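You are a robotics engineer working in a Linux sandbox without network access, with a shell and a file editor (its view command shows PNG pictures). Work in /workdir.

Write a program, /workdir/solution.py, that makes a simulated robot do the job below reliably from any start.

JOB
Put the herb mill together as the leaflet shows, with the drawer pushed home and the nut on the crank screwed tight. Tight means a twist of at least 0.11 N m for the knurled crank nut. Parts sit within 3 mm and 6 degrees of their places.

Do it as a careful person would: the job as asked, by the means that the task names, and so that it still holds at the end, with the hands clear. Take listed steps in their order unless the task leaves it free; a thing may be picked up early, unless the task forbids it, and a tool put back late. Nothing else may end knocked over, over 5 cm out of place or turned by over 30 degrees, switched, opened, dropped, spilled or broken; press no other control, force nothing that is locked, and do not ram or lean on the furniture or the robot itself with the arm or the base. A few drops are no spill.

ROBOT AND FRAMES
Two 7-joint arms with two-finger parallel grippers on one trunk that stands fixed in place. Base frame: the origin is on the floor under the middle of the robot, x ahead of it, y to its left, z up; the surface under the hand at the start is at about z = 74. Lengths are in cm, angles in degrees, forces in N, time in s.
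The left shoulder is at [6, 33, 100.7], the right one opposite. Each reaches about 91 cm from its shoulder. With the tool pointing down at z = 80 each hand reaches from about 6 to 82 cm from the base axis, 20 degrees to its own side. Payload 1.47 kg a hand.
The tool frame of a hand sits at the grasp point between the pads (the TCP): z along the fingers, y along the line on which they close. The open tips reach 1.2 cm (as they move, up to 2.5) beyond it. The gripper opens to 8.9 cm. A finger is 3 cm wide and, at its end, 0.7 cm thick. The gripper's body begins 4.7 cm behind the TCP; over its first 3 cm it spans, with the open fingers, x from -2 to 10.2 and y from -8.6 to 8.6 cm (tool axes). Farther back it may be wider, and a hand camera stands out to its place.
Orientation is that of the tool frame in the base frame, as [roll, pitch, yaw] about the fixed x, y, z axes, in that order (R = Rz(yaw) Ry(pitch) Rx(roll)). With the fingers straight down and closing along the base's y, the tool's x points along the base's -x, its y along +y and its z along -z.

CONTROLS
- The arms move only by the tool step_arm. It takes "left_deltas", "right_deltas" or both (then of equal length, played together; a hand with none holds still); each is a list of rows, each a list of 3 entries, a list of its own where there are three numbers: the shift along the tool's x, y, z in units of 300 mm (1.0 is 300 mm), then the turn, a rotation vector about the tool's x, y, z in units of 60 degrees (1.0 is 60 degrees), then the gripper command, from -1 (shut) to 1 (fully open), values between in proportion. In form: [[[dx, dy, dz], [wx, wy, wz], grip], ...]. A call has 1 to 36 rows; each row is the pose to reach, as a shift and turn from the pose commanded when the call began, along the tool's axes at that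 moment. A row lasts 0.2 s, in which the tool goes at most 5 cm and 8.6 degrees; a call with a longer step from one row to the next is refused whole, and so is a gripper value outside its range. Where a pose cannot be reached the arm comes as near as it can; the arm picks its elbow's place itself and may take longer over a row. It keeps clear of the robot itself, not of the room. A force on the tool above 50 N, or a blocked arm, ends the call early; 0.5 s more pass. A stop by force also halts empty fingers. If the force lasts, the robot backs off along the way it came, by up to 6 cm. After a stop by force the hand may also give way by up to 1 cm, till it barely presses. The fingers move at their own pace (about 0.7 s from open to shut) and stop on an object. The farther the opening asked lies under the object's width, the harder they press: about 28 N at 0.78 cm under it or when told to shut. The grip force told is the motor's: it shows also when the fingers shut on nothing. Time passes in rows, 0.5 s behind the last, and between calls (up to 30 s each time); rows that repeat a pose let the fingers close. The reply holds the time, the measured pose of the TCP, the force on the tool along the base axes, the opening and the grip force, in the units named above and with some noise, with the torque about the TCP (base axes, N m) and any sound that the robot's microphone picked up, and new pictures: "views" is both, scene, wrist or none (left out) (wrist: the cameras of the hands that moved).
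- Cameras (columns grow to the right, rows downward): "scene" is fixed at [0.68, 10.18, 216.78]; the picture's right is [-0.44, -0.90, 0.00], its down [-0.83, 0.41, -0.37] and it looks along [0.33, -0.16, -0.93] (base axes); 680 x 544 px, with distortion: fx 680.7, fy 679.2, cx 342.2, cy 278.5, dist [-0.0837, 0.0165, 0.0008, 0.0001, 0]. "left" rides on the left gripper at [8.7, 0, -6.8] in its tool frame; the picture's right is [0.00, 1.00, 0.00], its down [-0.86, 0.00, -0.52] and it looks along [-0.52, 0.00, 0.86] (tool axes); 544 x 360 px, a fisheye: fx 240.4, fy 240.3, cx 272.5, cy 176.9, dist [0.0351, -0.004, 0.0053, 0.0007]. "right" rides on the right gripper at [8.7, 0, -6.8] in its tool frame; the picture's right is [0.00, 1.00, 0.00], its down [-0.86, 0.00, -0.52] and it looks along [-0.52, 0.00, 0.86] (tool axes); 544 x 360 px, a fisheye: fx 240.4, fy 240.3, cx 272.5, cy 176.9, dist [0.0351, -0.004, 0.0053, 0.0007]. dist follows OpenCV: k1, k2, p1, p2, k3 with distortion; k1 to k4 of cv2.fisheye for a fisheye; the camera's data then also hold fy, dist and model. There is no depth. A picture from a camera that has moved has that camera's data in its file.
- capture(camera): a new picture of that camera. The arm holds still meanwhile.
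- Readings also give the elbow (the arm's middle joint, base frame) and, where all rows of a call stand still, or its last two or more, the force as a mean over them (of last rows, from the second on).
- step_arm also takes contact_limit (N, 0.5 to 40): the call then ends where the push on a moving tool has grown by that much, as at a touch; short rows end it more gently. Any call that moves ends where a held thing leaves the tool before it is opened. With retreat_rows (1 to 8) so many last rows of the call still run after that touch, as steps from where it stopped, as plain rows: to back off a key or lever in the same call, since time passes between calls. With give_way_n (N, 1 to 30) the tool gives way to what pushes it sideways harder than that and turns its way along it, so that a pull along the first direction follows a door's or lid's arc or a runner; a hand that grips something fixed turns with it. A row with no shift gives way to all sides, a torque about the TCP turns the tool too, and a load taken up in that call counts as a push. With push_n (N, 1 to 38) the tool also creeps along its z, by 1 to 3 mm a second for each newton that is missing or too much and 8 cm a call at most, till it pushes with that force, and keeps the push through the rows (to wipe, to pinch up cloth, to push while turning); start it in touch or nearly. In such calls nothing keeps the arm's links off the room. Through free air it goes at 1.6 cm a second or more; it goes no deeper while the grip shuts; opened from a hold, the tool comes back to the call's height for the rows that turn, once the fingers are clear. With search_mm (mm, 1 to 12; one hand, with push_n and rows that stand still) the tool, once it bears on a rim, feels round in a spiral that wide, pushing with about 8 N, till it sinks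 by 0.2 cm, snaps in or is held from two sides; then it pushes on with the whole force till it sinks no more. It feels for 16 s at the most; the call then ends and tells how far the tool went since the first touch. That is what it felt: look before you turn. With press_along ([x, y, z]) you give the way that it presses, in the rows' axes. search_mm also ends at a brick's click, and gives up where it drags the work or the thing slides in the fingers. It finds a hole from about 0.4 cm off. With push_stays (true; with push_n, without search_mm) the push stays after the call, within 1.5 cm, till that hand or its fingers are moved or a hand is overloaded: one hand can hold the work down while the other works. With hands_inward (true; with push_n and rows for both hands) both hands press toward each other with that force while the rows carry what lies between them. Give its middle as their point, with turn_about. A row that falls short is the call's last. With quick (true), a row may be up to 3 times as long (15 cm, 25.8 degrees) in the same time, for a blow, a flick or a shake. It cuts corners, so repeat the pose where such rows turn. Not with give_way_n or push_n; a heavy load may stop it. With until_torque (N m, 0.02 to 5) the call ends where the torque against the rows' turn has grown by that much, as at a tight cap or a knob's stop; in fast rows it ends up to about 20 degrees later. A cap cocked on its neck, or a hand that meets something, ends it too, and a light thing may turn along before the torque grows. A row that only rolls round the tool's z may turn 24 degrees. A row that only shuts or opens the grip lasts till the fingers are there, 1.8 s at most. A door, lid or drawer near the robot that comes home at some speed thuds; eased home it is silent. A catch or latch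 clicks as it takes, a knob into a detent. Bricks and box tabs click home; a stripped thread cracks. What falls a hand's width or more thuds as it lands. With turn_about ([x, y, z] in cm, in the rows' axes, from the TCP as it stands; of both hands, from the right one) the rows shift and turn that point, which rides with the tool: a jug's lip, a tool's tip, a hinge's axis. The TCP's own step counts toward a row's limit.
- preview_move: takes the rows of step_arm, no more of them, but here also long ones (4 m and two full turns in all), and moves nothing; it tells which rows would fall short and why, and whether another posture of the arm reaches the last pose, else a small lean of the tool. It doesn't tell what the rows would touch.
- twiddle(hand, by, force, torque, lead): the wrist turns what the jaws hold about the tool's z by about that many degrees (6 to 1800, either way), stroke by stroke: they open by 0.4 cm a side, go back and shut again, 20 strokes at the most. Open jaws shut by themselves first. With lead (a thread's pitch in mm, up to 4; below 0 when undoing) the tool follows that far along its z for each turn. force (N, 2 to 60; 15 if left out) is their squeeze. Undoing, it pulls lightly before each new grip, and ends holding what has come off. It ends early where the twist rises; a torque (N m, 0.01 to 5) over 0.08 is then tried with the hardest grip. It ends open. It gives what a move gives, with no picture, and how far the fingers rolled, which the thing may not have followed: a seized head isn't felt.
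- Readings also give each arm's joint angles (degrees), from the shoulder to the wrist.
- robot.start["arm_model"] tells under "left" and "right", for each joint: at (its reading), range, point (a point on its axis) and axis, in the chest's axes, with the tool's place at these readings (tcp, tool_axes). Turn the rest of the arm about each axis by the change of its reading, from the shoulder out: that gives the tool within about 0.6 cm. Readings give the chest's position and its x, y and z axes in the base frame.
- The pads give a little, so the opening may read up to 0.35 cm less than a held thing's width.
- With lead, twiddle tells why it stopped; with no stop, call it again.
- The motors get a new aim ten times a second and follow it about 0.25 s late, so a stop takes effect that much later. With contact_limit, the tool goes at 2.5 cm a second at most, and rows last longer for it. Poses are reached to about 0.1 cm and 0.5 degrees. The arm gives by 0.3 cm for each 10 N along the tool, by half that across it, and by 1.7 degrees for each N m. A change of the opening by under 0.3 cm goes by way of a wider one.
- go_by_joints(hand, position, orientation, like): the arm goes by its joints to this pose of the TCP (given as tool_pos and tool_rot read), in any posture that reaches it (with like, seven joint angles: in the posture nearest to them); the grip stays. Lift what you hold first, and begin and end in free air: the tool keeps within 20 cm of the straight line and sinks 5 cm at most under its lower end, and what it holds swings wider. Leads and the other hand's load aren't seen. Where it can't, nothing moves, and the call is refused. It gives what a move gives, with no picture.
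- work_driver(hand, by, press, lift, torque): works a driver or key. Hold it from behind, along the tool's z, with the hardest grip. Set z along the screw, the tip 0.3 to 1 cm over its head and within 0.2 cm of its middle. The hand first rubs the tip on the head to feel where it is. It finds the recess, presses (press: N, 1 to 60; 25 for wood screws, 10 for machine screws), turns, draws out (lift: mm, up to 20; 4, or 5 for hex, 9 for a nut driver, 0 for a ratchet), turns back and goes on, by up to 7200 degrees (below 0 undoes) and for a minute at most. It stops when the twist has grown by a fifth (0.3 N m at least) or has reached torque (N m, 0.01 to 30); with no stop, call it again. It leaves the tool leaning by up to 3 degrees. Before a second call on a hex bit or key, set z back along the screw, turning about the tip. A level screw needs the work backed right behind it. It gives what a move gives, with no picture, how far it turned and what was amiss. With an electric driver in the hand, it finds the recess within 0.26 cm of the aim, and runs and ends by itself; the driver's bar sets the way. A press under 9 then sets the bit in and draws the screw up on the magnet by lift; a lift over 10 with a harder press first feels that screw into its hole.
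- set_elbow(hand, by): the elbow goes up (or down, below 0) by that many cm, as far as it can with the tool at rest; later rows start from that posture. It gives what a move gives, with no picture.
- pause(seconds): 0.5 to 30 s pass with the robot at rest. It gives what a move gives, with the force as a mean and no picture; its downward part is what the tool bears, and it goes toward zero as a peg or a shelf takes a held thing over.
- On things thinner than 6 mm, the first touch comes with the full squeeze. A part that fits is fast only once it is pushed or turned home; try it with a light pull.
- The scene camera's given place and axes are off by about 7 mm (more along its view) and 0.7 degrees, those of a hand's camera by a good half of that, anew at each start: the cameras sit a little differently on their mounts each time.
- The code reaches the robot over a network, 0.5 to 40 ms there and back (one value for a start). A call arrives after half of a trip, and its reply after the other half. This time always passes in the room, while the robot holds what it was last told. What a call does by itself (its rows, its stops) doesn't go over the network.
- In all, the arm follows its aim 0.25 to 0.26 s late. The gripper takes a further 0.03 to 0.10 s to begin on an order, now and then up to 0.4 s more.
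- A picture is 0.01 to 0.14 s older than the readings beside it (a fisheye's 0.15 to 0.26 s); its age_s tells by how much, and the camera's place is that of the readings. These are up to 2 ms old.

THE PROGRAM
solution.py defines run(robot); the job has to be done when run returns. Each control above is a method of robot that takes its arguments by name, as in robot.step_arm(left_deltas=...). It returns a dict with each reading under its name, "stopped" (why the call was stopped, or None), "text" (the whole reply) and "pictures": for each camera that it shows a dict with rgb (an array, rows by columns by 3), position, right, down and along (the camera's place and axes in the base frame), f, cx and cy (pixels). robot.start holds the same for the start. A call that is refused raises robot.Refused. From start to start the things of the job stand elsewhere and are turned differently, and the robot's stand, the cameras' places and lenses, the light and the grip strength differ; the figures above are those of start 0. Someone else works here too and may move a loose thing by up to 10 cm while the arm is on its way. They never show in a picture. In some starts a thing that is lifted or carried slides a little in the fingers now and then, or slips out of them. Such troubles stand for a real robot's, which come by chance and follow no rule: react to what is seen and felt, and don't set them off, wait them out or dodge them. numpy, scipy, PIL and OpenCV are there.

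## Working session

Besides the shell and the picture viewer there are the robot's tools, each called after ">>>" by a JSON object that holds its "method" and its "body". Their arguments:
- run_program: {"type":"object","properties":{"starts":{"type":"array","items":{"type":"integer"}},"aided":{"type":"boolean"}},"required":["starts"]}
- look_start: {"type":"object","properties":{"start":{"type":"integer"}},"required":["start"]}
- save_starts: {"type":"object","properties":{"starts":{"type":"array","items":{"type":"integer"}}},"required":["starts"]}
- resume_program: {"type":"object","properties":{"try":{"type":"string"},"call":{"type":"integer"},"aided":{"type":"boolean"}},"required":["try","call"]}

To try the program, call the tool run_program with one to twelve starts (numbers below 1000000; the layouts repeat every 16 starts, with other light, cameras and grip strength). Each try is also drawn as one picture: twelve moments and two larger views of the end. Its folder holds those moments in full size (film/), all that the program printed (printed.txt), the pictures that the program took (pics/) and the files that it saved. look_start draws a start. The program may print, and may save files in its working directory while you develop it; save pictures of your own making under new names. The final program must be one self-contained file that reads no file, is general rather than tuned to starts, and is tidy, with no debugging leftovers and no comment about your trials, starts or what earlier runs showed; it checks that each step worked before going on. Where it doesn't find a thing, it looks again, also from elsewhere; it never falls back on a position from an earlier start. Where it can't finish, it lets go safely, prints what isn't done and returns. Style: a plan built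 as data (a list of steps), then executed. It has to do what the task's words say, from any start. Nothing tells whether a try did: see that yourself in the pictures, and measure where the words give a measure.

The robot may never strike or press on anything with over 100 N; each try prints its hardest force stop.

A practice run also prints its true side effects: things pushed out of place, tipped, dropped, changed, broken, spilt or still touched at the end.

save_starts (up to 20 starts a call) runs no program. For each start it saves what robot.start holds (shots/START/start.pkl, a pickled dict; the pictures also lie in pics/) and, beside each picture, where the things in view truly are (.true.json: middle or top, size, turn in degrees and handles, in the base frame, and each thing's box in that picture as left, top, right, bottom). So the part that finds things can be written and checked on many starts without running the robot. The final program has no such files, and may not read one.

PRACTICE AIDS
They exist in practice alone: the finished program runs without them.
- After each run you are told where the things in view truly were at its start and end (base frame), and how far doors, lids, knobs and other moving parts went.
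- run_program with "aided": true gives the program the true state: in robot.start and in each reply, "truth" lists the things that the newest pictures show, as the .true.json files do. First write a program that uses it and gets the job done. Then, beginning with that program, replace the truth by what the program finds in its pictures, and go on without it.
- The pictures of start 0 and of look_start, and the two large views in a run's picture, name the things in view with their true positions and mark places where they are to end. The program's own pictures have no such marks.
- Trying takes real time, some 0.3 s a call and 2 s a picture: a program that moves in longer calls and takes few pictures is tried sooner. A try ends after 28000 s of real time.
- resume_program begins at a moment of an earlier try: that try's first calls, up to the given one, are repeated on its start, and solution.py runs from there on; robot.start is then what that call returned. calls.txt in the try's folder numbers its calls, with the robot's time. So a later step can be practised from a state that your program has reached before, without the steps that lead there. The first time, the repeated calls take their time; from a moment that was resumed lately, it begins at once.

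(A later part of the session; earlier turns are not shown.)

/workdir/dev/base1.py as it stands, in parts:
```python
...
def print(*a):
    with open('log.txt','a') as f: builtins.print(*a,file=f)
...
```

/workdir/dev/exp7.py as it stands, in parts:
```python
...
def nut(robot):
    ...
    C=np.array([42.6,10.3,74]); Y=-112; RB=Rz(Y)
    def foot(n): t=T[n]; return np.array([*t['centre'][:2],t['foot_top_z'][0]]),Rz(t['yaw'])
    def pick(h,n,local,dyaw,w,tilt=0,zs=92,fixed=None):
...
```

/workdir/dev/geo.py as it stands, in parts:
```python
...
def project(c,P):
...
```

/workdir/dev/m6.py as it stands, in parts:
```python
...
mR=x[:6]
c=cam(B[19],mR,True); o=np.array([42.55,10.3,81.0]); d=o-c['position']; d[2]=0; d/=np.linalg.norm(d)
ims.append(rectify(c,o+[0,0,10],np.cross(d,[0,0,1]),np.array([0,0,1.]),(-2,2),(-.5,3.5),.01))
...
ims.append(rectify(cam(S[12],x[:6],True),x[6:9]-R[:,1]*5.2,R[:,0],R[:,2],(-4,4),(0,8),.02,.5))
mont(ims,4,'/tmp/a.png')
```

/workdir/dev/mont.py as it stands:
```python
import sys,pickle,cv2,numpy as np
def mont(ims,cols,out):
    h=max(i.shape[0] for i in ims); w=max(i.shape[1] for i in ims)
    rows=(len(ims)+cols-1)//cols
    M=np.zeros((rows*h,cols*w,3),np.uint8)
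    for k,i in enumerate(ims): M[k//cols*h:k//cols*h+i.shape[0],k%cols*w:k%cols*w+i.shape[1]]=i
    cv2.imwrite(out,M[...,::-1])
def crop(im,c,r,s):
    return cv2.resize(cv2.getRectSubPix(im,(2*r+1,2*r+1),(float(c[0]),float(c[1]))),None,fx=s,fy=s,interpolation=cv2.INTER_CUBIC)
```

>>> {"method": "run_program", "body": {"starts": [0,1,2,4,5,6,7,9,10,11,13,14], "aided": true}}

```text
start 0: the program ran to its end; ended at 84 s after 88 calls; force stops 0; side effects: none; picture: runs/009_start0/film.png
truly, at the start (base frame, cm): herb mill body middle [58.1, -1.8, 78.8], turned 71.0 degrees; powder drawer middle [62.0, 29.5, 77.0], turned -90.0 degrees; ring burr middle [36.7, 8.2, 75.1], turned -85.0 degrees; burr spindle middle [66.6, 14.0, 81.4], turned -90.0 degrees; brass hopper middle [57.2, -15.6, 76.8], turned -14.0 degrees; hopper cover middle [45.7, -18.0, 75.2], turned 97.0 degrees; mill crank middle [40.4, -39.0, 75.9], turned 28.0 degrees; knurled crank nut middle [57.2, -32.8, 75.7], turned 138.0 degrees; burr board middle [62.1, 22.0, 75.5], turned -90.0 degrees; crank board middle [61.1, -35.2, 74.5], turned -87.0 degrees
truly, at the end (base frame, cm): herb mill body middle [58.1, -1.8, 78.8], turned 71.0 degrees; powder drawer middle [62.0, 29.5, 77.0], turned -90.0 degrees; ring burr middle [36.7, 8.2, 75.1], turned -85.0 degrees; burr spindle middle [66.6, 14.0, 81.4], turned -90.0 degrees; brass hopper middle [57.2, -15.6, 76.8], turned -14.0 degrees; hopper cover middle [45.7, -18.0, 75.2], turned 97.0 degrees; mill crank middle [40.4, -39.0, 75.9], turned 28.0 degrees; knurled crank nut middle [57.2, -32.8, 75.7], turned 138.0 degrees; burr board middle [62.1, 22.0, 75.5], turned -90.0 degrees; crank board middle [61.1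, -35.2, 74.5], turned -87.0 degrees

start 1: the program ran to its end; ended at 37 s after 23 calls; force stops 0; side effects: none; picture: runs/009_start1/film.png
truly, at the start (base frame, cm): herb mill body middle [69.5, -0.9, 78.8], turned -131.0 degrees; powder drawer middle [64.7, 31.3, 77.0], turned -89.0 degrees; ring burr middle [76.4, 27.1, 75.8], turned -9.0 degrees; burr spindle middle [69.6, 15.9, 81.4], turned -89.0 degrees; brass hopper middle [53.6, -15.2, 76.8], turned -85.0 degrees; hopper cover middle [77.6, -32.1, 75.2], turned 82.0 degrees; mill crank middle [77.0, -20.9, 75.9], turned 91.0 degrees; knurled crank nut middle [72.1, -45.4, 75.7], turned 132.0 degrees; burr board middle [64.9, 23.8, 75.5], turned -89.0 degrees
truly, at the end (base frame, cm): herb mill body middle [64.8, -2.4, 78.8], turned -130.0 degrees; powder drawer middle [64.7, 31.3, 77.0], turned -89.0 degrees; ring burr middle [76.4, 27.1, 75.8], turned -9.0 degrees; burr spindle middle [69.6, 15.9, 81.4], turned -89.0 degrees; brass hopper middle [53.6, -15.2, 76.8], turned -85.0 degrees; hopper cover middle [77.6, -32.1, 75.2], turned 82.0 degrees; mill crank middle [77.0, -20.9, 75.9], turned 91.0 degrees; knurled crank nut middle [72.1, -45.4, 75.7], turned 132.0 degrees; burr board middle [64.9, 23.8, 75.5], turned -89.0 degrees; mill leaflet middle [92.1, -24.4, 87.3], turned -90.0 degrees; crank board middle [62.4, -36.0, 74.5], turned -83.0 degrees

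start 2: the program ran to its end; ended at 86 s after 88 calls; force stops 0; side effects: none; picture: runs/009_start2/film.png
truly, at the start (base frame, cm): herb mill body middle [60.5, 0.1, 78.8], turned 82.0 degrees; powder drawer middle [52.9, 37.5, 77.0], turned -84.0 degrees; ring burr middle [70.5, 20.3, 75.1], turned 121.0 degrees; burr spindle middle [59.1, 22.6, 81.4], turned -84.0 degrees; brass hopper middle [62.6, -31.9, 77.6], turned -40.0 degrees; hopper cover middle [69.1, -14.9, 75.2], turned 143.0 degrees; mill crank middle [48.2, 6.0, 75.9], turned 95.0 degrees; knurled crank nut middle [37.1, -31.1, 74.9], turned -117.0 degrees; burr board middle [53.8, 30.1, 75.5], turned -84.0 degrees; crank board middle [59.7, -34.4, 74.5], turned -90.0 degrees
truly, at the end (base frame, cm): herb mill body middle [60.5, 0.1, 78.8], turned 82.0 degrees; powder drawer middle [52.9, 37.5, 77.0], turned -84.0 degrees; ring burr middle [70.5, 20.3, 75.1], turned 121.0 degrees; burr spindle middle [59.1, 22.6, 81.4], turned -84.0 degrees; brass hopper middle [62.6, -31.9, 77.6], turned -40.0 degrees; hopper cover middle [69.1, -14.9, 75.2], turned 143.0 degrees; mill crank middle [48.2, 6.0, 75.9], turned 95.0 degrees; knurled crank nut middle [37.1, -31.1, 74.9], turned -117.0 degrees; burr board middle [53.8, 30.1, 75.5], turned -84.0 degrees; crank board middle [59.7, -34.4, 74.5], turned -90.0 degrees

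start 4: the program ran to its end; ended at 88 s after 88 calls; force stops 0; side effects: none; picture: runs/009_start4/film.png
truly, at the start (base frame, cm): herb mill body middle [58.7, -3.8, 78.8], turned -68.0 degrees; powder drawer middle [72.4, 2.4, 76.2], turned -180.0 degrees; ring burr middle [42.8, -13.1, 75.1], turned -1.0 degrees; burr spindle middle [67.7, 20.8, 81.4], turned -65.0 degrees; brass hopper middle [65.1, -18.9, 76.8], turned 62.0 degrees; hopper cover middle [42.6, -27.6, 75.2], turned 77.0 degrees; mill crank middle [38.7, -49.3, 75.9], turned 32.0 degrees; knurled crank nut middle [66.2, -48.4, 75.7], turned -65.0 degrees; crank board middle [61.8, -39.8, 74.5], turned -90.0 degrees
truly, at the end (base frame, cm): herb mill body middle [58.7, -3.8, 78.8], turned -68.0 degrees; powder drawer middle [72.4, 2.4, 76.2], turned -180.0 degrees; ring burr middle [42.8, -13.1, 75.1], turned -1.0 degrees; burr spindle middle [67.7, 20.8, 81.4], turned -65.0 degrees; brass hopper middle [65.1, -18.9, 76.8], turned 62.0 degrees; hopper cover middle [42.6, -27.6, 75.2], turned 77.0 degrees; mill crank middle [38.7, -49.3, 75.9], turned 32.0 degrees; knurled crank nut middle [66.2, -48.4, 75.7], turned -65.0 degrees; burr board middle [60.2, 26.1, 75.5], turned -65.0 degrees

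start 5: the program ran to its end; ended at 83 s after 88 calls; force stops 0; side effects: none; picture: runs/009_start5/film.png
truly, at the start (base frame, cm): herb mill body middle [61.2, 15.0, 78.8], turned -101.0 degrees; powder drawer middle [69.6, 51.0, 77.0], turned -93.0 degrees; ring burr middle [74.4, 8.9, 75.1], turned 103.0 degrees; burr spindle middle [73.3, 35.3, 81.4], turned -93.0 degrees; brass hopper middle [68.4, -15.1, 77.6], turned -77.0 degrees; hopper cover middle [71.9, 0.5, 75.2], turned -5.0 degrees; mill crank middle [44.1, -0.6, 75.9], turned -5.0 degrees; knurled crank nut middle [71.1, -29.3, 75.7], turned -85.0 degrees; crank board middle [63.2, -18.6, 74.5], turned -87.0 degrees
truly, at the end (base frame, cm): herb mill body middle [61.2, 15.0, 78.8], turned -101.0 degrees; powder drawer middle [69.6, 51.0, 77.0], turned -93.0 degrees; ring burr middle [74.4, 8.9, 75.1], turned 103.0 degrees; burr spindle middle [73.3, 35.3, 81.4], turned -93.0 degrees; brass hopper middle [68.4, -15.1, 77.6], turned -77.0 degrees; hopper cover middle [71.9, 0.5, 75.2], turned -5.0 degrees; mill crank middle [44.1, -0.6, 75.9], turned -5.0 degrees; knurled crank nut middle [71.1, -29.3, 75.7], turned -85.0 degrees; crank board middle [63.2, -18.6, 74.5], turned -87.0 degrees

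start 6: the program ran to its end; ended at 21 s after 13 calls; force stops 0; side effects: none; picture: runs/009_start6/film.png
truly, at the start (base frame, cm): herb mill body middle [53.5, -3.2, 78.8], turned 51.0 degrees; powder drawer middle [59.4, 33.5, 77.0], turned -92.0 degrees; ring burr middle [70.9, 22.3, 75.7], turned -69.0 degrees; burr spindle middle [63.5, 17.8, 81.4], turned -92.0 degrees; brass hopper middle [68.2, 5.1, 76.8], turned 71.0 degrees; hopper cover middle [62.8, -28.6, 76.0], turned 179.0 degrees; mill crank middle [43.8, -30.0, 75.9], turned -47.0 degrees; knurled crank nut middle [61.9, -37.0, 75.7], turned 74.0 degrees; burr board middle [59.3, 26.0, 75.5], turned -92.0 degrees
truly, at the end (base frame, cm): herb mill body middle [53.5, -3.2, 78.8], turned 51.0 degrees; powder drawer middle [59.4, 33.5, 77.0], turned -92.0 degrees; ring burr middle [70.9, 22.3, 75.7], turned -69.0 degrees; burr spindle middle [63.5, 17.8, 81.4], turned -92.0 degrees; brass hopper middle [68.2, 5.1, 76.8], turned 71.0 degrees; hopper cover middle [62.8, -28.6, 76.0], turned 179.0 degrees; mill crank middle [43.8, -30.0, 75.9], turned -47.0 degrees; knurled crank nut middle [61.9, -37.0, 75.7], turned 74.0 degrees

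start 7: the program ran to its end; ended at 33 s after 23 calls; force stops 0; side effects: none; picture: runs/009_start7/film.png
truly, at the start (base frame, cm): herb mill body middle [73.1, 17.4, 78.8], turned -11.0 degrees; powder drawer middle [65.5, 53.6, 77.0], turned 164.0 degrees; ring burr middle [54.1, 16.5, 75.1], turned 104.0 degrees; burr spindle middle [66.3, 36.7, 81.4], turned -107.0 degrees; brass hopper middle [67.2, -18.8, 77.6], turned -33.0 degrees; hopper cover middle [78.6, 3.8, 75.2], turned 15.0 degrees; mill crank middle [61.2, -0.7, 75.9], turned -107.0 degrees; knurled crank nut middle [73.0, -10.2, 75.7], turned 174.0 degrees; crank board middle [71.0, -19.1, 74.5], turned -106.0 degrees
truly, at the end (base frame, cm): herb mill body middle [68.5, 18.0, 78.8], turned -11.0 degrees; powder drawer middle [65.5, 53.6, 77.0], turned 164.0 degrees; ring burr middle [54.1, 16.5, 75.1], turned 104.0 degrees; burr spindle middle [66.3, 36.7, 81.4], turned -107.0 degrees; brass hopper middle [67.2, -18.8, 77.6], turned -33.0 degrees; hopper cover middle [78.6, 3.8, 75.2], turned 15.0 degrees; mill crank middle [61.2, -0.7, 75.9], turned -107.0 degrees; knurled crank nut middle [73.0, -10.2, 75.7], turned 174.0 degrees; mill leaflet middle [99.0, -5.3, 87.3], turned -92.0 degrees; burr board middle [64.3, 45.7, 75.5], turned -107.0 degrees; crank board middle [71.0, -19.1, 74.5], turned -106.0 degrees

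start 9: the program ran to its end; ended at 36 s after 23 calls; force stops 0; side effects: none; picture: runs/009_start9/film.png
truly, at the start (base frame, cm): herb mill body middle [65.8, -7.1, 78.8], turned -58.0 degrees; powder drawer middle [57.7, 32.3, 77.0], turned -152.0 degrees; ring burr middle [47.6, -6.1, 75.1], turned 21.0 degrees; burr spindle middle [64.5, 17.7, 81.4], turned -75.0 degrees; brass hopper middle [46.1, -52.1, 76.8], turned -20.0 degrees; hopper cover middle [67.0, -39.0, 76.0], turned -98.0 degrees; mill crank middle [61.2, -24.1, 76.7], turned 140.0 degrees; knurled crank nut middle [43.0, -26.8, 74.9], turned 20.0 degrees; crank board middle [62.2, -32.5, 74.5], turned -90.0 degrees; burr board middle [58.1, 24.3, 75.5], turned -75.0 degrees
truly, at the end (base frame, cm): herb mill body middle [61.8, -8.5, 78.8], turned -57.0 degrees; powder drawer middle [57.7, 32.3, 77.0], turned -152.0 degrees; ring burr middle [47.6, -6.1, 75.1], turned 21.0 degrees; burr spindle middle [64.5, 17.7, 81.4], turned -75.0 degrees; brass hopper middle [46.1, -52.1, 76.8], turned -20.0 degrees; hopper cover middle [67.0, -39.0, 76.0], turned -98.0 degrees; mill crank middle [61.2, -24.1, 76.7], turned 140.0 degrees; knurled crank nut middle [43.0, -26.8, 74.9], turned 20.0 degrees; crank board middle [62.2, -32.5, 74.5], turned -90.0 degrees; mill leaflet middle [89.1, -27.9, 87.3], turned -84.0 degrees; burr board middle [58.1, 24.3, 75.5], turned -75.0 degrees

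start 10: the program ran to its end; ended at 87 s after 88 calls; force stops 0; side effects: none; picture: runs/009_start10/film.png
truly, at the start (base frame, cm): herb mill body middle [58.3, 15.9, 78.8], turned -4.0 degrees; powder drawer middle [60.6, 48.8, 77.0], turned 148.0 degrees; ring burr middle [60.2, 34.5, 75.9], turned -68.0 degrees; burr spindle middle [67.6, 33.7, 81.4], turned -88.0 degrees; brass hopper middle [61.8, 2.6, 76.8], turned 2.0 degrees; hopper cover middle [66.1, -7.5, 76.0], turned 25.0 degrees; mill crank middle [47.3, -34.5, 75.9], turned 157.0 degrees; knurled crank nut middle [36.1, -18.6, 74.9], turned -151.0 degrees; crank board middle [60.4, -17.1, 74.5], turned -88.0 degrees; burr board middle [62.8, 41.6, 75.5], turned -88.0 degrees
truly, at the end (base frame, cm): herb mill body middle [58.3, 15.9, 78.8], turned -4.0 degrees; powder drawer middle [60.6, 48.8, 77.0], turned 148.0 degrees; ring burr middle [60.2, 34.5, 75.9], turned -68.0 degrees; burr spindle middle [67.6, 33.7, 81.4], turned -88.0 degrees; brass hopper middle [61.8, 2.6, 76.8], turned 2.0 degrees; hopper cover middle [66.1, -7.5, 76.0], turned 25.0 degrees; mill crank middle [47.3, -34.5, 75.9], turned 157.0 degrees; knurled crank nut middle [36.1, -18.6, 74.9], turned -151.0 degrees; crank board middle [60.4, -17.1, 74.5], turned -88.0 degrees; mill leaflet middle [87.6, -4.8, 87.3], turned -88.0 degrees

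start 11: the program ran to its end; ended at 34 s after 23 calls; force stops 0; side effects: none; picture: runs/009_start11/film.png
truly, at the start (base frame, cm): herb mill body middle [67.1, -8.1, 78.8], turned -110.0 degrees; powder drawer middle [56.5, 31.0, 77.0], turned -135.0 degrees; ring burr middle [48.7, 9.2, 75.7], turned 0.0 degrees; burr spindle middle [62.7, 17.2, 81.4], turned -82.0 degrees; brass hopper middle [40.2, -21.6, 76.8], turned -85.0 degrees; hopper cover middle [62.7, -38.1, 76.0], turned -6.0 degrees; mill crank middle [36.4, -30.8, 75.9], turned 7.0 degrees; knurled crank nut middle [56.2, -37.0, 75.7], turned -126.0 degrees
truly, at the end (base frame, cm): herb mill body middle [62.2, -9.0, 78.8], turned -111.0 degrees; powder drawer middle [56.5, 31.0, 77.0], turned -135.0 degrees; ring burr middle [48.7, 9.2, 75.7], turned 0.0 degrees; burr spindle middle [62.7, 17.2, 81.4], turned -82.0 degrees; brass hopper middle [40.2, -21.6, 76.8], turned -85.0 degrees; hopper cover middle [62.7, -38.1, 76.0], turned -6.0 degrees; mill crank middle [36.4, -30.8, 75.9], turned 7.0 degrees; knurled crank nut middle [56.2, -37.0, 75.7], turned -126.0 degrees; mill leaflet middle [91.1, -20.5, 87.3], turned -88.0 degrees; crank board middle [62.7, -32.6, 74.5], turned -96.0 degrees; burr board middle [57.2, 24.6, 75.5], turned -83.0 degrees

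start 13: the program ran to its end; ended at 34 s after 23 calls; force stops 0; side effects: none; picture: runs/009_start13/film.png
truly, at the start (base frame, cm): herb mill body middle [71.4, 13.5, 78.8], turned -151.0 degrees; powder drawer middle [65.2, 53.8, 77.0], turned -105.0 degrees; ring burr middle [63.5, 33.0, 76.1], turned -42.0 degrees; burr spindle middle [73.5, 37.9, 81.4], turned -88.0 degrees; brass hopper middle [82.0, -17.6, 76.8], turned -78.0 degrees; hopper cover middle [67.2, -17.9, 76.0], turned -152.0 degrees; mill crank middle [52.0, 13.1, 75.9], turned 23.0 degrees; knurled crank nut middle [52.4, -9.3, 74.9], turned -27.0 degrees; crank board middle [68.3, -17.9, 74.5], turned -91.0 degrees
truly, at the end (base frame, cm): herb mill body middle [66.8, 14.2, 78.8], turned -149.0 degrees; powder drawer middle [65.2, 53.8, 77.0], turned -105.0 degrees; ring burr middle [63.5, 33.0, 76.1], turned -42.0 degrees; burr spindle middle [73.5, 37.9, 81.4], turned -88.0 degrees; brass hopper middle [82.0, -17.6, 76.8], turned -78.0 degrees; hopper cover middle [67.2, -17.9, 76.0], turned -152.0 degrees; mill crank middle [52.0, 13.1, 75.9], turned 23.0 degrees; knurled crank nut middle [52.4, -9.3, 74.9], turned -27.0 degrees; mill leaflet middle [99.1, 3.4, 87.3], turned -92.0 degrees; crank board middle [68.3, -17.9, 74.5], turned -91.0 degrees; burr board middle [68.7, 45.7, 75.5], turned -88.0 degrees

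start 14: the program ran to its end; ended at 34 s after 23 calls; force stops 0; side effects: none; picture: runs/009_start14/film.png
truly, at the start (base frame, cm): herb mill body middle [70.7, 15.4, 78.8], turned 68.0 degrees; powder drawer middle [51.4, 19.3, 76.2], turned 10.0 degrees; ring burr middle [80.2, 29.4, 75.1], turned -150.0 degrees; burr spindle middle [68.6, 33.2, 81.4], turned -90.0 degrees; brass hopper middle [59.9, -12.2, 77.6], turned -50.0 degrees; hopper cover middle [76.7, -23.2, 75.5], turned 166.0 degrees; mill crank middle [55.0, 6.1, 75.9], turned -24.0 degrees; knurled crank nut middle [56.6, -24.8, 75.7], turned -148.0 degrees; crank board middle [64.1, -20.8, 74.5], turned -95.0 degrees
truly, at the end (base frame, cm): herb mill body middle [66.2, 16.5, 78.8], turned 67.0 degrees; powder drawer middle [51.4, 19.3, 76.2], turned 10.0 degrees; ring burr middle [80.2, 29.4, 75.1], turned -150.0 degrees; burr spindle middle [68.6, 33.2, 81.4], turned -90.0 degrees; brass hopper middle [59.9, -12.2, 77.6], turned -50.0 degrees; hopper cover middle [76.7, -23.2, 75.5], turned 166.0 degrees; mill crank middle [55.0, 6.1, 75.9], turned -24.0 degrees; knurled crank nut middle [56.6, -24.8, 75.7], turned -148.0 degrees; burr board middle [64.1, 41.2, 75.5], turned -90.0 degrees; mill leaflet middle [94.0, -10.8, 87.3], turned -93.0 degrees; crank board middle [64.1, -20.8, 74.5], turned -95.0 degrees
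```

>>> {"method": "resume_program", "body": {"try": "runs/008_start8", "call": 214, "aided": true}}

```text
start 8: the program ran to its end; ended at 482 s after 56 calls; force stops 2, the hardest at 54 N; side effects: none; picture: runs/010_start8/film.png
truly, at the start (base frame, cm): herb mill body middle [42.6, 10.3, 78.8], turned -112.0 degrees; powder drawer middle [63.7, 49.7, 77.0], turned -88.0 degrees; ring burr middle [59.8, 17.5, 75.1], turned -35.0 degrees; burr spindle middle [68.8, 34.4, 81.4], turned -88.0 degrees; brass hopper middle [66.1, 5.7, 76.8], turned -76.0 degrees; hopper cover middle [56.6, -26.5, 76.0], turned -46.0 degrees; mill crank middle [41.2, -10.4, 75.9], turned -119.0 degrees; knurled crank nut middle [74.0, -6.9, 74.9], turned -76.0 degrees; crank board middle [59.1, -16.8, 74.5], turned -90.0 degrees; burr board middle [64.0, 42.2, 75.5], turned -88.0 degrees
truly, at the end (base frame, cm): herb mill body middle [42.6, 10.3, 78.8], turned -112.0 degrees; powder drawer middle [36.9, 12.6, 78.4], turned -112.0 degrees; ring burr middle [42.7, 10.5, 84.7], turned -108.0 degrees; burr spindle middle [39.9, 12.2, 86.7], turned -120.0 degrees; brass hopper middle [66.1, 5.7, 76.8], turned -76.0 degrees; hopper cover middle [40.8, 6.8, 85.6], turned -44.0 degrees; mill crank middle [42.0, -9.4, 75.9], turned 99.0 degrees; knurled crank nut middle [44.7, 14.6, 84.4], turned 148.0 degrees; crank board middle [59.1, -16.8, 74.5], turned -90.0 degrees; burr board middle [64.0, 42.2, 75.5], turned -88.0 degrees
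```

```bash
cd /workdir; grep -h wall runs/009_*/log.txt | tr '\n' ' '; echo; F="s/the force on the tool changed by as much as was asked/F/; s/ T=\[[^]]*\]//; s/ e=\[0. 0. 0.\]//"; cat runs/010_start8/log.txt | sed "$F" | cut -c1-250 | head -40; for s in 1 7 11; do sed "$F" runs/009_start$s/log.txt | cut -c1-200; done; head -5 runs/010_start8/calls.txt; cat runs/010_start8/printed.txt | head
```

```text
wall 20:15:30 wall 20:17:10 wall 20:14:26 wall 20:15:28 wall 20:15:00 wall 20:16:38 wall 20:14:27 wall 20:15:26 wall 20:15:29 wall 20:16:19 wall 20:15:00 wall 20:15:51 wall 20:14:27 wall 20:16:15 wall 20:14:58 wall 20:16:40 wall 20:15:01 wall 20:16:39 wall 20:14:25 wall 20:14:59 wall 20:15:30 wall 20:16:16 wall 20:15:28 wall 20:16:16 
wall 20:28:08
push crank: t=399.8 p=[42.59  9.98 91.37] rot=[180.0, -1.4, 79.7] F=[0.4, -0.4, 14.7] w=2.2 gf=27.8 []
   truth mill crank [44.8, -9.2, 75.2] 86.0 90 [73.9, 76.4]
   truth burr spindle [39.5, 11.9, 86.7] -121.0 59 [82.0, 91.4]
shut knurled crank nut: t=412.2 p=[73.38 -7.07 76.82] e=[-0.01  0.06 -0.16] rot=[180.0, -15.1, 21.0] F=[-0.7, -0.8, 3.2] w=2.76 gf=27.6 []
   truth knurled crank nut [40.0, -13.8, 74.9] -76.0 0 [74.0, 75.8]
behind knob: t=424.0 p=[27.07 16.16 79.94] e=[-0.05 -0.4   0.04] rot=[179.9, 0.1, 157.9] F=[-1.2, -0.9, -0.4] w=0.32 gf=0.0 []
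home: t=425.4 p=[27.56 16.19 79.89] rot=[-180.0, 0.2, 158.0] F=[0.0, -0.5, -0.5] w=0.32 gf=0.1 ['stopped in row 4 (left hand): F']
[  0.17 -16.15   5.89]
   truth powder drawer [34.9, 13.3, 78.2] -112.0 3 [75.7, 80.8]
   truth herb mill body [42.6, 10.3, 78.8] -112.0 0 [74.0, 83.7]
home: t=427.4 p=[29.38 15.78 79.89] rot=[-180.0, 0.5, 158.1] F=[-2.0, 0.3, 0.6] w=0.32 gf=0.1 ['stopped in row 7 (left hand): F']
[ -0.13 -14.31   5.89]
   truth powder drawer [36.6, 12.7, 78.4] -112.0 2 [76.0, 80.8]
   truth herb mill body [42.6, 10.3, 78.8] -112.0 0 [74.0, 83.7]
home: t=428.6 p=[29.51 15.6  79.97] rot=[-179.9, 1.4, 158.1] F=[-3.1, 1.4, 1.6] w=0.32 gf=0.1 ['stopped in row 3 (left hand): F']
[ -0.01 -14.12   5.97]
   truth powder drawer [36.9, 12.6, 78.4] -112.0 2 [76.0, 80.8]
   truth herb mill body [42.6, 10.3, 78.8] -112.0 0 [74.0, 83.7]
shut knurled crank nut: t=444.7 p=[ 40.29 -13.75  77.46] e=[0.29 0.05 0.45] rot=[179.3, -0.2, 99.9] F=[1.2, 0.5, 9.2] w=2.81 gf=26.8 []
   truth knurled crank nut [39.7, 11.7, 95.5] -75.0 8 [94.4, 96.7]
   truth burr spindle [39.6, 11.8, 86.7] -121.0 59 [82.0, 91.4]
down: t=454.0 p=[39.71 11.99 95.88] e=[ 0.15  0.2  -0.18] rot=[179.6, 0.1, 100.4] F=[0.2, 0.0, -0.8] w=2.81 gf=27.5 []
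left [ 0.15  0.2  -0.18]
   truth knurled crank nut [39.7, 11.9, 93.4] -75.0 8 [92.3, 94.5]
   truth mill crank [42.0, -9.4, 75.9] 99.0 0 [74.0, 77.8]
   truth burr spindle [39.6, 11.8, 86.7] -121.0 59 [82.0, 91.4]
roll: t=456.2 p=[39.72 11.95 94.66] rot=[179.8, 0.3, 40.2] F=[0.3, 0.4, -0.3] w=2.81 gf=26.7 []
   truth knurled crank nut [39.6, 11.9, 92.2] -135.0 8 [91.1, 93.3]
   truth mill crank [42.0, -9.4, 75.9] 99.0 0 [74.0, 77.8]
   truth burr spindle [39.6, 11.8, 86.7] -121.0 59 [82.0, 91.4]
roll: t=458.4 p=[39.68 12.06 93.63] rot=[-179.8, -0.1, -19.9] F=[-0.6, 0.0, -1.1] w=2.81 gf=26.8 []
   truth knurled crank nut [39.6, 12.1, 91.2] 165.0 9 [90.0, 92.3]
   truth mill crank [42.0, -9.4, 75.9] 99.0 0 [74.0, 77.8]
   truth burr spindle [39.6, 11.8, 86.7] -121.0 59 [82.0, 91.4]
roll: t=460.6 p=[39.69 11.96 92.46] rot=[179.9, 0.0, -79.7] F=[0.5, 0.0, -0.7] w=2.81 gf=26.5 []
   truth knurled crank nut [39.7, 12.1, 90.0] 105.0 8 [88.9, 91.1]
   truth mill crank [42.0, -9.4, 75.9] 99.0 0 [74.0, 77.8]
   truth burr spindle [39.6, 11.8, 86.7] -121.0 59 [82.0, 91.4]
twiddle: t=476.2 p=[39.77 11.95 92.17] e=[ 0.08 -0.01 -0.29] rot=[179.6, 0.1, 100.4] F=[0.1, 1.0, 0.1] w=0.01 gf=18.3 ['fingers rolled: 0.0', 'strokes: 0', 'stopped: the grip shut on nothing']
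wall 20:14:26
push right 3.9999999999999947 True
over: t=27.6 p=[76.36 -0.16 89.73] e=[0.13 0.27 0.13] rot=[180.0, -24.0, 4.1] F=[0.3, -1.0, -0.2] w=5.99 gf=0.0 []
   truth herb mill body [69.5, -0.9, 78.8] -131.0 0 [74.0, 83.7]
down: t=30.6 p=[76.16 -0.46 83.59] e=[-0.07 -0.03 -0.01] rot=[180.0, -24.0, 4.1] F=[0.1, -0.2, -0.2] w=5.99 gf=0.0 []
drag: t=32.8 p=[73.58 -1.05 84.38] e=[0.76 0.19 0.78] rot=[-179.5, -25.5, 3.7] F=[17.4, 5.3, 2.2] w=6.17 gf=5.4 []
   truth herb mill body [67.9, -1.5, 78.8] -130.0 0 [74.0, 83.7]
drag: t=34.6 p=[70.35 -1.97 84.58] e=[0.93 0.08 0.98] rot=[-179.5, -25.8, 3.6] F=[18.6, 5.3, 4.4] w=6.17 gf=6.1 []
   truth herb mill body [64.8, -2.4, 78.8] -130.0 0 [74.0, 83.7]
back: t=35.6 p=[70.84 -1.79 83.92] rot=[179.8, -24.5, 4.0] F=[1.6, -0.6, -0.8] w=6.02 gf=0.1 ['stopped in row 1 (right hand): the held thing left the tool']
   truth herb mill body [64.8, -2.4, 78.8] -130.0 0 [74.0, 83.7]
wall 20:15:28
wall 20:15:30
push left -11.0 False
over: t=25.1 p=[80.5  15.74 89.69] e=[ 0.04 -0.23  0.09] rot=[179.9, -23.9, -11.1] F=[-0.2, 0.0, 0.0] w=5.98 gf=0.1 []
   truth herb mill body [73.1, 17.4, 78.8] -11.0 0 [74.0, 83.7]
down: t=28.0 p=[80.54 15.95 83.66] e=[ 0.08 -0.02  0.06] rot=[180.0, -23.8, -11.1] F=[-0.4, 0.1, -0.1] w=5.98 gf=0.0 []
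drag: t=29.7 p=[77.83 16.18 84.66] e=[ 0.85 -0.19  1.06] rot=[180.0, -25.6, -11.3] F=[18.8, -2.7, 4.6] w=5.94 gf=0.1 []
   truth herb mill body [71.6, 17.6, 78.8] -11.0 0 [74.0, 83.7]
drag: t=31.4 p=[74.54 16.57 84.86] e=[ 1.04 -0.2   1.26] rot=[-180.0, -26.0, -11.3] F=[20.8, -3.2, 4.2] w=5.97 gf=0.0 []
   truth herb mill body [68.5, 18.0, 78.9] -11.0 0 [74.0, 83.7]
back: t=32.1 p=[75.03 16.4  83.87] e=[ 0.04 -0.2   0.27] rot=[180.0, -24.0, -11.2] F=[0.8, -1.7, 2.3] w=6.01 gf=0.3 []
   truth herb mill body [68.5, 18.0, 78.8] -11.0 0 [74.0, 83.7]
wall 20:16:16
wall 20:14:27
push right 24.999999999999996 True
over: t=25.1 p=[73.18 -5.31 89.58] e=[-0.03 -0.06 -0.02] rot=[-179.9, -24.0, 25.2] F=[0.1, -0.2, 0.7] w=5.99 gf=0.1 []
   truth herb mill body [67.1, -8.1, 78.8] -110.0 0 [74.0, 83.7]
down: t=28.0 p=[73.21 -5.24 83.56] e=[-0.    0.01 -0.04] rot=[-179.9, -24.1, 25.2] F=[-0.8, -0.1, -0.1] w=5.99 gf=0.0 []
drag: t=29.7 p=[70.72 -5.96 84.35] e=[ 0.94 -0.04  0.75] rot=[179.6, -25.4, 25.4] F=[18.9, 2.5, 0.8] w=6.18 gf=3.9 []
   truth herb mill body [65.6, -8.4, 78.8] -111.0 0 [74.0, 83.7]
drag: t=31.4 p=[67.28 -6.64 84.46] e=[ 0.94 -0.04  0.86] rot=[179.9, -25.6, 25.1] F=[16.2, 2.6, 4.0] w=6.18 gf=5.4 []
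   truth herb mill body [62.2, -9.0, 78.8] -111.0 0 [74.0, 83.7]
back: t=32.5 p=[67.73 -6.43 83.68] rot=[179.7, -24.2, 25.3] F=[4.9, 0.6, -2.8] w=5.92 gf=0.1 ['stopped in row 1 (right hand): the held thing left the tool']
   truth herb mill body [62.2, -9.0, 78.8] -111.0 0 [74.0, 83.7]
wall 20:15:26
1 4.2 s step_arm
2 8.3 s step_arm
3 8.4 s capture
4 10.7 s step_arm
5 10.8 s capture
```

```bash
cd /workdir && cut -c1-140 runs/009_start0/log.txt | head -72
```

```text
wall 20:15:30
arrive [0. 0. 0.] err [-0.18 -0.09 -0.08] [-0.18  0.08 -0.07] [46.8, 14.4, -11.3, 93.8, 2.8, 72.2, -31.8]
pause [0. 0. 0.] err [-0.17 -0.1  -0.07] [-0.09  0.04 -0.07] [46.8, 14.4, -11.3, 93.8, 2.8, 72.2, -31.8]
down [ 0.   0.  -0.4] err [-0.12  0.02  0.07] [-0.13 -0.05 -0.07] [46.8, 14.7, -11.2, 93.8, 2.9, 71.8, -31.8]
down [ 0.   0.  -0.8] err [ 0.   -0.07 -0.02] [-0.18  0.08 -0.07] [46.6, 15.0, -11.2, 94.3, 2.9, 71.2, -31.9]
down [ 0.   0.  -1.2] err [-0.01 -0.06  0.01] [-0.18  0.08 -0.07] [46.6, 15.0, -11.2, 94.8, 2.9, 70.6, -31.9]
down [ 0.   0.  -1.6] err [ 0.01 -0.04  0.04] [-0.13 -0.05 -0.07] [46.6, 15.1, -11.1, 95.3, 3.0, 69.9, -32.0]
down [ 0.  0. -2.] err [ 0.01 -0.04 -0.03] [-0.18  0.08 -0.07] [46.5, 15.3, -11.1, 95.9, 3.0, 69.3, -32.0]
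side [ 0.05  0.   -2.  ] err [-0.03 -0.03  0.  ] [-0.09  0.04 -0.07] [46.5, 15.3, -11.1, 95.9, 3.0, 69.3, -32.0]
side [ 0.1  0.  -2. ] err [ 0.02 -0.1  -0.02] [-0.09  0.04 -0.07] [46.4, 15.4, -11.1, 95.7, 3.0, 69.3, -32.1]
side [ 0.15  0.   -2.  ] err [ 0.05 -0.04  0.  ] [-0.13 -0.05 -0.07] [46.4, 15.6, -11.1, 95.4, 3.0, 69.4, -32.1]
side [ 0.2  0.  -2. ] err [ 0.07 -0.11 -0.02] [-0.09  0.04 -0.07] [46.3, 15.6, -11.1, 95.3, 3.1, 69.4, -32.2]
side [ 0.25  0.   -2.  ] err [ 0.02 -0.1  -0.01] [-0.09  0.04 -0.07] [46.3, 15.6, -11.1, 95.3, 3.1, 69.4, -32.2]
side [ 0.3  0.  -2. ] err [ 0.    0.02 -0.03] [-0.18  0.08 -0.07] [46.3, 15.8, -11.1, 95.1, 3.1, 69.5, -32.2]
side [ 0.35  0.   -2.  ] err [ 0.07 -0.03 -0.02] [-0.09  0.04 -0.07] [46.2, 15.9, -11.1, 95.0, 3.1, 69.5, -32.3]
side [ 0.4  0.  -2. ] err [ 0.1  -0.09 -0.03] [-0.09  0.04 -0.07] [46.2, 16.0, -11.1, 94.8, 3.1, 69.5, -32.4]
back [ 0.35  0.   -2.  ] err [ 0.05 -0.04 -0.02] [-0.13 -0.05 -0.07] [46.2, 15.9, -11.1, 95.0, 3.1, 69.5, -32.3]
back [ 0.3  0.  -2. ] err [ 0.01  0.01 -0.01] [-0.13 -0.05 -0.07] [46.3, 15.8, -11.0, 95.1, 3.1, 69.5, -32.2]
back [ 0.25  0.   -2.  ] err [ 0.07  0.   -0.01] [-0.09  0.04 -0.07] [46.3, 15.8, -11.0, 95.1, 3.1, 69.5, -32.2]
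back [ 0.2  0.  -2. ] err [-0.02 -0.04  0.08] [-0.13 -0.05 -0.07] [46.4, 15.5, -11.0, 95.4, 3.0, 69.5, -32.1]
back [ 0.15  0.   -2.  ] err [ 0.05 -0.06  0.03] [-0.09  0.04 -0.07] [46.3, 15.5, -11.0, 95.4, 3.0, 69.5, -32.1]
back [ 0.1  0.  -2. ] err [ 0.05 -0.13  0.05] [-0.13 -0.05 -0.07] [46.3, 15.3, -11.0, 95.7, 3.0, 69.4, -32.1]
back [ 0.05  0.   -2.  ] err [ 0.04 -0.1  -0.05] [-0.13 -0.05 -0.07] [46.4, 15.3, -11.0, 95.9, 3.0, 69.2, -32.0]
back [ 0.  0. -2.] err [-0.03 -0.03 -0.04] [-0.13 -0.05 -0.07] [46.5, 15.2, -10.9, 96.0, 2.9, 69.2, -31.9]
arrive [0. 0. 0.] err [-0.01 -0.08  0.12] [-0.13 -0.05 -0.17] [48.2, 14.8, -13.1, 93.1, 3.4, 72.6, -32.2]
pause [0. 0. 0.] err [-0.03 -0.08  0.08] [-0.09  0.04 -0.07] [48.3, 14.8, -13.1, 93.2, 3.4, 72.5, -32.2]
down [ 0.   0.  -0.4] err [0.05 0.07 0.02] [-0.13 -0.05 -0.07] [48.2, 15.1, -13.0, 93.4, 3.4, 71.9, -32.2]
down [ 0.   0.  -0.8] err [ 0.02 -0.    0.03] [-0.09  0.04 -0.07] [48.2, 15.1, -13.0, 94.1, 3.4, 71.3, -32.2]
down [ 0.   0.  -1.2] err [ 0.02  0.01 -0.05] [-0.18  0.08 -0.07] [48.2, 15.3, -12.9, 94.7, 3.5, 70.6, -32.3]
down [ 0.   0.  -1.6] err [ 0.05 -0.08 -0.01] [-0.09  0.04 -0.07] [48.1, 15.2, -12.9, 95.3, 3.5, 69.9, -32.4]
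down [ 0.  0. -2.] err [ 0.03 -0.08 -0.04] [-0.18  0.08 -0.07] [48.0, 15.4, -12.8, 95.8, 3.5, 69.3, -32.4]
side [ 0.    0.05 -2.  ] err [ 0.08 -0.02 -0.03] [-0.09  0.04 -0.07] [48.0, 15.6, -12.8, 95.6, 3.5, 69.3, -32.3]
side [ 0.   0.1 -2. ] err [ 0.08 -0.08 -0.03] [-0.09  0.04 -0.07] [48.0, 15.6, -12.8, 95.6, 3.5, 69.3, -32.3]
side [ 0.    0.15 -2.  ] err [0.04 0.01 0.08] [-0.13 -0.05 -0.07] [48.1, 15.6, -12.7, 95.4, 3.5, 69.5, -32.2]
side [ 0.   0.2 -2. ] err [ 0.05 -0.05  0.07] [-0.09  0.04 -0.07] [48.1, 15.6, -12.8, 95.4, 3.5, 69.5, -32.2]
side [ 0.    0.25 -2.  ] err [ 0.05 -0.1   0.07] [-0.13 -0.05 -0.07] [48.1, 15.6, -12.8, 95.4, 3.5, 69.5, -32.2]
side [ 0.   0.3 -2. ] err [ 0.09 -0.05 -0.01] [-0.18  0.08 -0.07] [48.1, 15.8, -12.7, 95.2, 3.6, 69.5, -32.2]
side [ 0.    0.35 -2.  ] err [-0.01  0.04  0.02] [-0.09  0.04 -0.07] [48.2, 15.8, -12.6, 95.1, 3.5, 69.6, -32.0]
side [ 0.   0.4 -2. ] err [ 0.01 -0.06  0.05] [-0.13 -0.05 -0.07] [48.2, 15.8, -12.7, 95.2, 3.5, 69.5, -32.0]
back [ 0.    0.35 -2.  ] err [ 0.01 -0.01  0.04] [-0.13 -0.05 -0.07] [48.2, 15.8, -12.7, 95.2, 3.5, 69.5, -32.0]
back [ 0.   0.3 -2. ] err [ 0.02  0.02 -0.07] [-0.09  0.04 -0.07] [48.2, 15.8, -12.6, 95.3, 3.5, 69.4, -32.0]
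back [ 0.    0.25 -2.  ] err [ 0.07 -0.08 -0.05] [-0.13 -0.05 -0.07] [48.1, 15.7, -12.7, 95.4, 3.5, 69.3, -32.2]
back [ 0.   0.2 -2. ] err [ 0.06 -0.02 -0.06] [-0.13 -0.05 -0.07] [48.1, 15.7, -12.7, 95.4, 3.5, 69.3, -32.2]
back [ 0.    0.15 -2.  ] err [ 0.04 -0.04 -0.05] [-0.13 -0.05 -0.07] [48.1, 15.5, -12.7, 95.7, 3.5, 69.3, -32.2]
back [ 0.   0.1 -2. ] err [ 0.04  0.01 -0.06] [-0.13 -0.05 -0.07] [48.1, 15.5, -12.7, 95.7, 3.5, 69.3, -32.2]
back [ 0.    0.05 -2.  ] err [-0.02 -0.04 -0.04] [-0.13 -0.05 -0.07] [48.0, 15.3, -12.7, 95.9, 3.4, 69.3, -32.2]
back [ 0.  0. -2.] err [-0.03  0.01 -0.06] [-0.09  0.04 -0.07] [48.0, 15.3, -12.7, 95.9, 3.4, 69.3, -32.2]
arrive [0. 0. 0.] err [-0.05 -0.07  0.09] [-0.18  0.08 -0.07] [46.6, 14.7, -11.2, 93.1, 2.8, 72.6, -31.9]
pause [0. 0. 0.] err [-0.04 -0.07  0.11] [-0.09  0.04 -0.07] [46.6, 14.7, -11.2, 93.2, 2.8, 72.5, -31.9]
down [ 0.   0.  -0.4] err [-0.03 -0.04  0.06] [-0.09  0.04 -0.07] [46.6, 14.8, -11.1, 93.7, 2.9, 71.9, -31.9]
down [ 0.   0.  -0.8] err [-0.03 -0.07 -0.03] [-0.18  0.08 -0.07] [46.5, 14.9, -11.1, 94.4, 2.9, 71.2, -31.9]
down [ 0.   0.  -1.2] err [-0.05 -0.08  0.01] [-0.18  0.08 -0.07] [46.5, 14.9, -11.0, 94.9, 2.9, 70.5, -31.9]
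down [ 0.   0.  -1.6] err [-0.05 -0.05 -0.05] [-0.09  0.04 -0.07] [46.5, 15.1, -11.0, 95.5, 2.9, 69.8, -31.9]
down [ 0.  0. -2.] err [-0.05 -0.07 -0.02] [-0.18  0.08 -0.07] [46.4, 15.2, -10.9, 95.9, 2.9, 69.3, -31.9]
side [ 0.05  0.05 -2.1 ] err [ 0.06 -0.07 -0.05] [-0.18  0.08 -0.07] [46.4, 15.5, -10.9, 95.7, 3.0, 69.2, -32.0]
side [ 0.1  0.1 -2.2] err [ 0.02 -0.1  -0.02] [-0.09  0.04 -0.07] [46.4, 15.5, -10.9, 95.9, 3.0, 69.0, -32.0]
side [ 0.15  0.15 -2.3 ] err [ 0.   -0.09 -0.07] [-0.18  0.08 -0.07] [46.4, 15.7, -10.9, 95.8, 3.0, 68.9, -32.0]
side [ 0.2  0.2 -2.4] err [ 0.03 -0.07 -0.02] [-0.09  0.04 -0.07] [49.2, 16.1, -14.2, 95.6, 4.1, 68.9, -32.7]
side [ 0.25  0.25 -2.5 ] err [ 0.02 -0.03 -0.03] [-0.09  0.04 -0.07] [49.2, 16.3, -14.1, 95.5, 4.1, 68.8, -32.7]
side [ 0.3  0.3 -2.6] err [-0.03 -0.07 -0.01] [-0.13 -0.05 -0.07] [49.2, 16.3, -14.1, 95.6, 4.1, 68.7, -32.7]
side [ 0.35  0.35 -2.7 ] err [ 0.05  0.   -0.02] [-0.09  0.04 -0.07] [49.1, 16.7, -14.1, 95.2, 4.2, 68.7, -32.7]
side [ 0.4  0.4 -2.8] err [ 0.09 -0.09 -0.04] [-0.09  0.04 -0.07] [49.0, 16.9, -14.1, 95.2, 4.2, 68.5, -32.8]
back [ 0.35  0.35 -2.9 ] err [ 0.13 -0.02 -0.02] [-0.13 -0.05 -0.07] [49.0, 16.9, -14.1, 95.4, 4.2, 68.4, -32.8]
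back [ 0.3  0.3 -3. ] err [ 0.04 -0.03 -0.03] [-0.13 -0.05 -0.07] [49.1, 16.6, -14.0, 95.9, 4.2, 68.1, -32.7]
back [ 0.25  0.25 -3.1 ] err [ 0.03 -0.08 -0.08] [-0.18  0.08 -0.07] [49.1, 16.5, -14.0, 96.3, 4.1, 67.9, -32.7]
back [ 0.2  0.2 -3.2] err [ 0.09 -0.04 -0.06] [-0.09  0.04 -0.07] [49.1, 16.5, -14.0, 96.4, 4.2, 67.7, -32.7]
back [ 0.15  0.15 -3.3 ] err [ 0.05 -0.12 -0.  ] [-0.09  0.04 -0.07] [49.1, 16.2, -14.0, 96.8, 4.1, 67.5, -32.8]
back [ 0.1  0.1 -3.4] err [-0.01 -0.03  0.03] [-0.09  0.04 -0.07] [49.2, 16.2, -14.0, 97.1, 4.1, 67.3, -32.7]
back [ 0.05  0.05 -3.5 ] err [ 0.02 -0.04  0.03] [-0.13 -0.05 -0.07] [49.1, 16.0, -14.0, 97.5, 4.0, 67.1, -32.7]
back [ 0.   0.  -3.6] err [ 0.06 -0.01  0.02] [-0.09  0.04 -0.07] [49.1, 16.1, -14.0, 97.6, 4.0, 67.0, -32.7]
wall 20:17:10
```

```bash
cd /workdir/dev && cat > m7.py <<'E'
import pickle,cv2,numpy as np,geo,glob,sys
from mont import mont
ims=[]
for s in eval(sys.argv[1]):
    f=glob.glob(f'../runs/00[89]_start{s}/shots.pkl')[-1]; S=pickle.load(open(f,'rb'))
    X,Y=np.meshgrid(np.arange(105,20,-.2),np.arange(80,-70,-.2),indexing='ij'); P=np.stack([X,Y,X*0+74],-1)
    out=np.zeros(X.shape+(3,),np.uint8); best=np.full(X.shape,1e9)
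    for c in S[1:5]:
        u=geo.project(c,P).astype(np.float32); d=np.abs(Y-c['position'][1])+100*((u[...,1]>225)&(abs(abs(u[...,0]-272)-125)<70))+200*((u[...,1]>320)|(u[...,1]<0))
        im=cv2.remap(c['rgb'],u[...,0],u[...,1],cv2.INTER_LINEAR); k=d<best; out[k]=im[k]; best[k]=d[k]
    t=S[-1]['truth'].get('mill leaflet'); print(s,t and (t['centre'],t['size'],t['yaw'],t['tilt'],t['foot_top_z']))
    for y in range(-60,81,20): cv2.putText(out,str(y),(int((80-y)/.2)-8,420),0,.4,(0,255,0))
    for x in range(30,101,10): cv2.putText(out,str(x),(0,int((105-x)/.2)+4),0,.4,(0,255,0))
    cv2.putText(out,f'#{s}',(30,25),0,.8,(255,0,0),2); ims.append(out)
mont(ims,2,'/tmp/a.png')
E
python3 m7.py "[0,1,2,4,5,6]" && cp /tmp/a.png /tmp/b.png && python3 m7.py "[7,9,10,11,13,14]"
```

```text
0 ([88.4, -24.8, 87.3], [42.0, 19.3, 26.5], -84.0, 0, [74.0, 100.5])
1 ([92.1, -24.4, 87.3], [42.0, 19.3, 26.5], -90.0, 0, [74.0, 100.5])
2 None
4 ([89.1, -20.2, 87.3], [42.0, 19.3, 26.5], -95.0, 0, [74.0, 100.5])
5 None
6 ([88.7, -26.5, 87.3], [42.0, 19.3, 26.5], -99.0, 0, [74.0, 100.5])
7 ([99.0, -5.3, 87.3], [42.0, 19.3, 26.5], -92.0, 0, [74.0, 100.5])
9 ([89.1, -27.9, 87.3], [42.0, 19.3, 26.5], -84.0, 0, [74.0, 100.5])
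10 ([87.6, -4.8, 87.3], [42.0, 19.3, 26.5], -88.0, 0, [74.0, 100.5])
11 ([91.1, -20.5, 87.3], [42.0, 19.3, 26.5], -88.0, 0, [74.0, 100.5])
13 ([99.1, 3.4, 87.3], [42.0, 19.3, 26.5], -92.0, 0, [74.0, 100.5])
14 ([94.0, -10.8, 87.3], [42.0, 19.3, 26.5], -93.0, 0, [74.0, 100.5])
```

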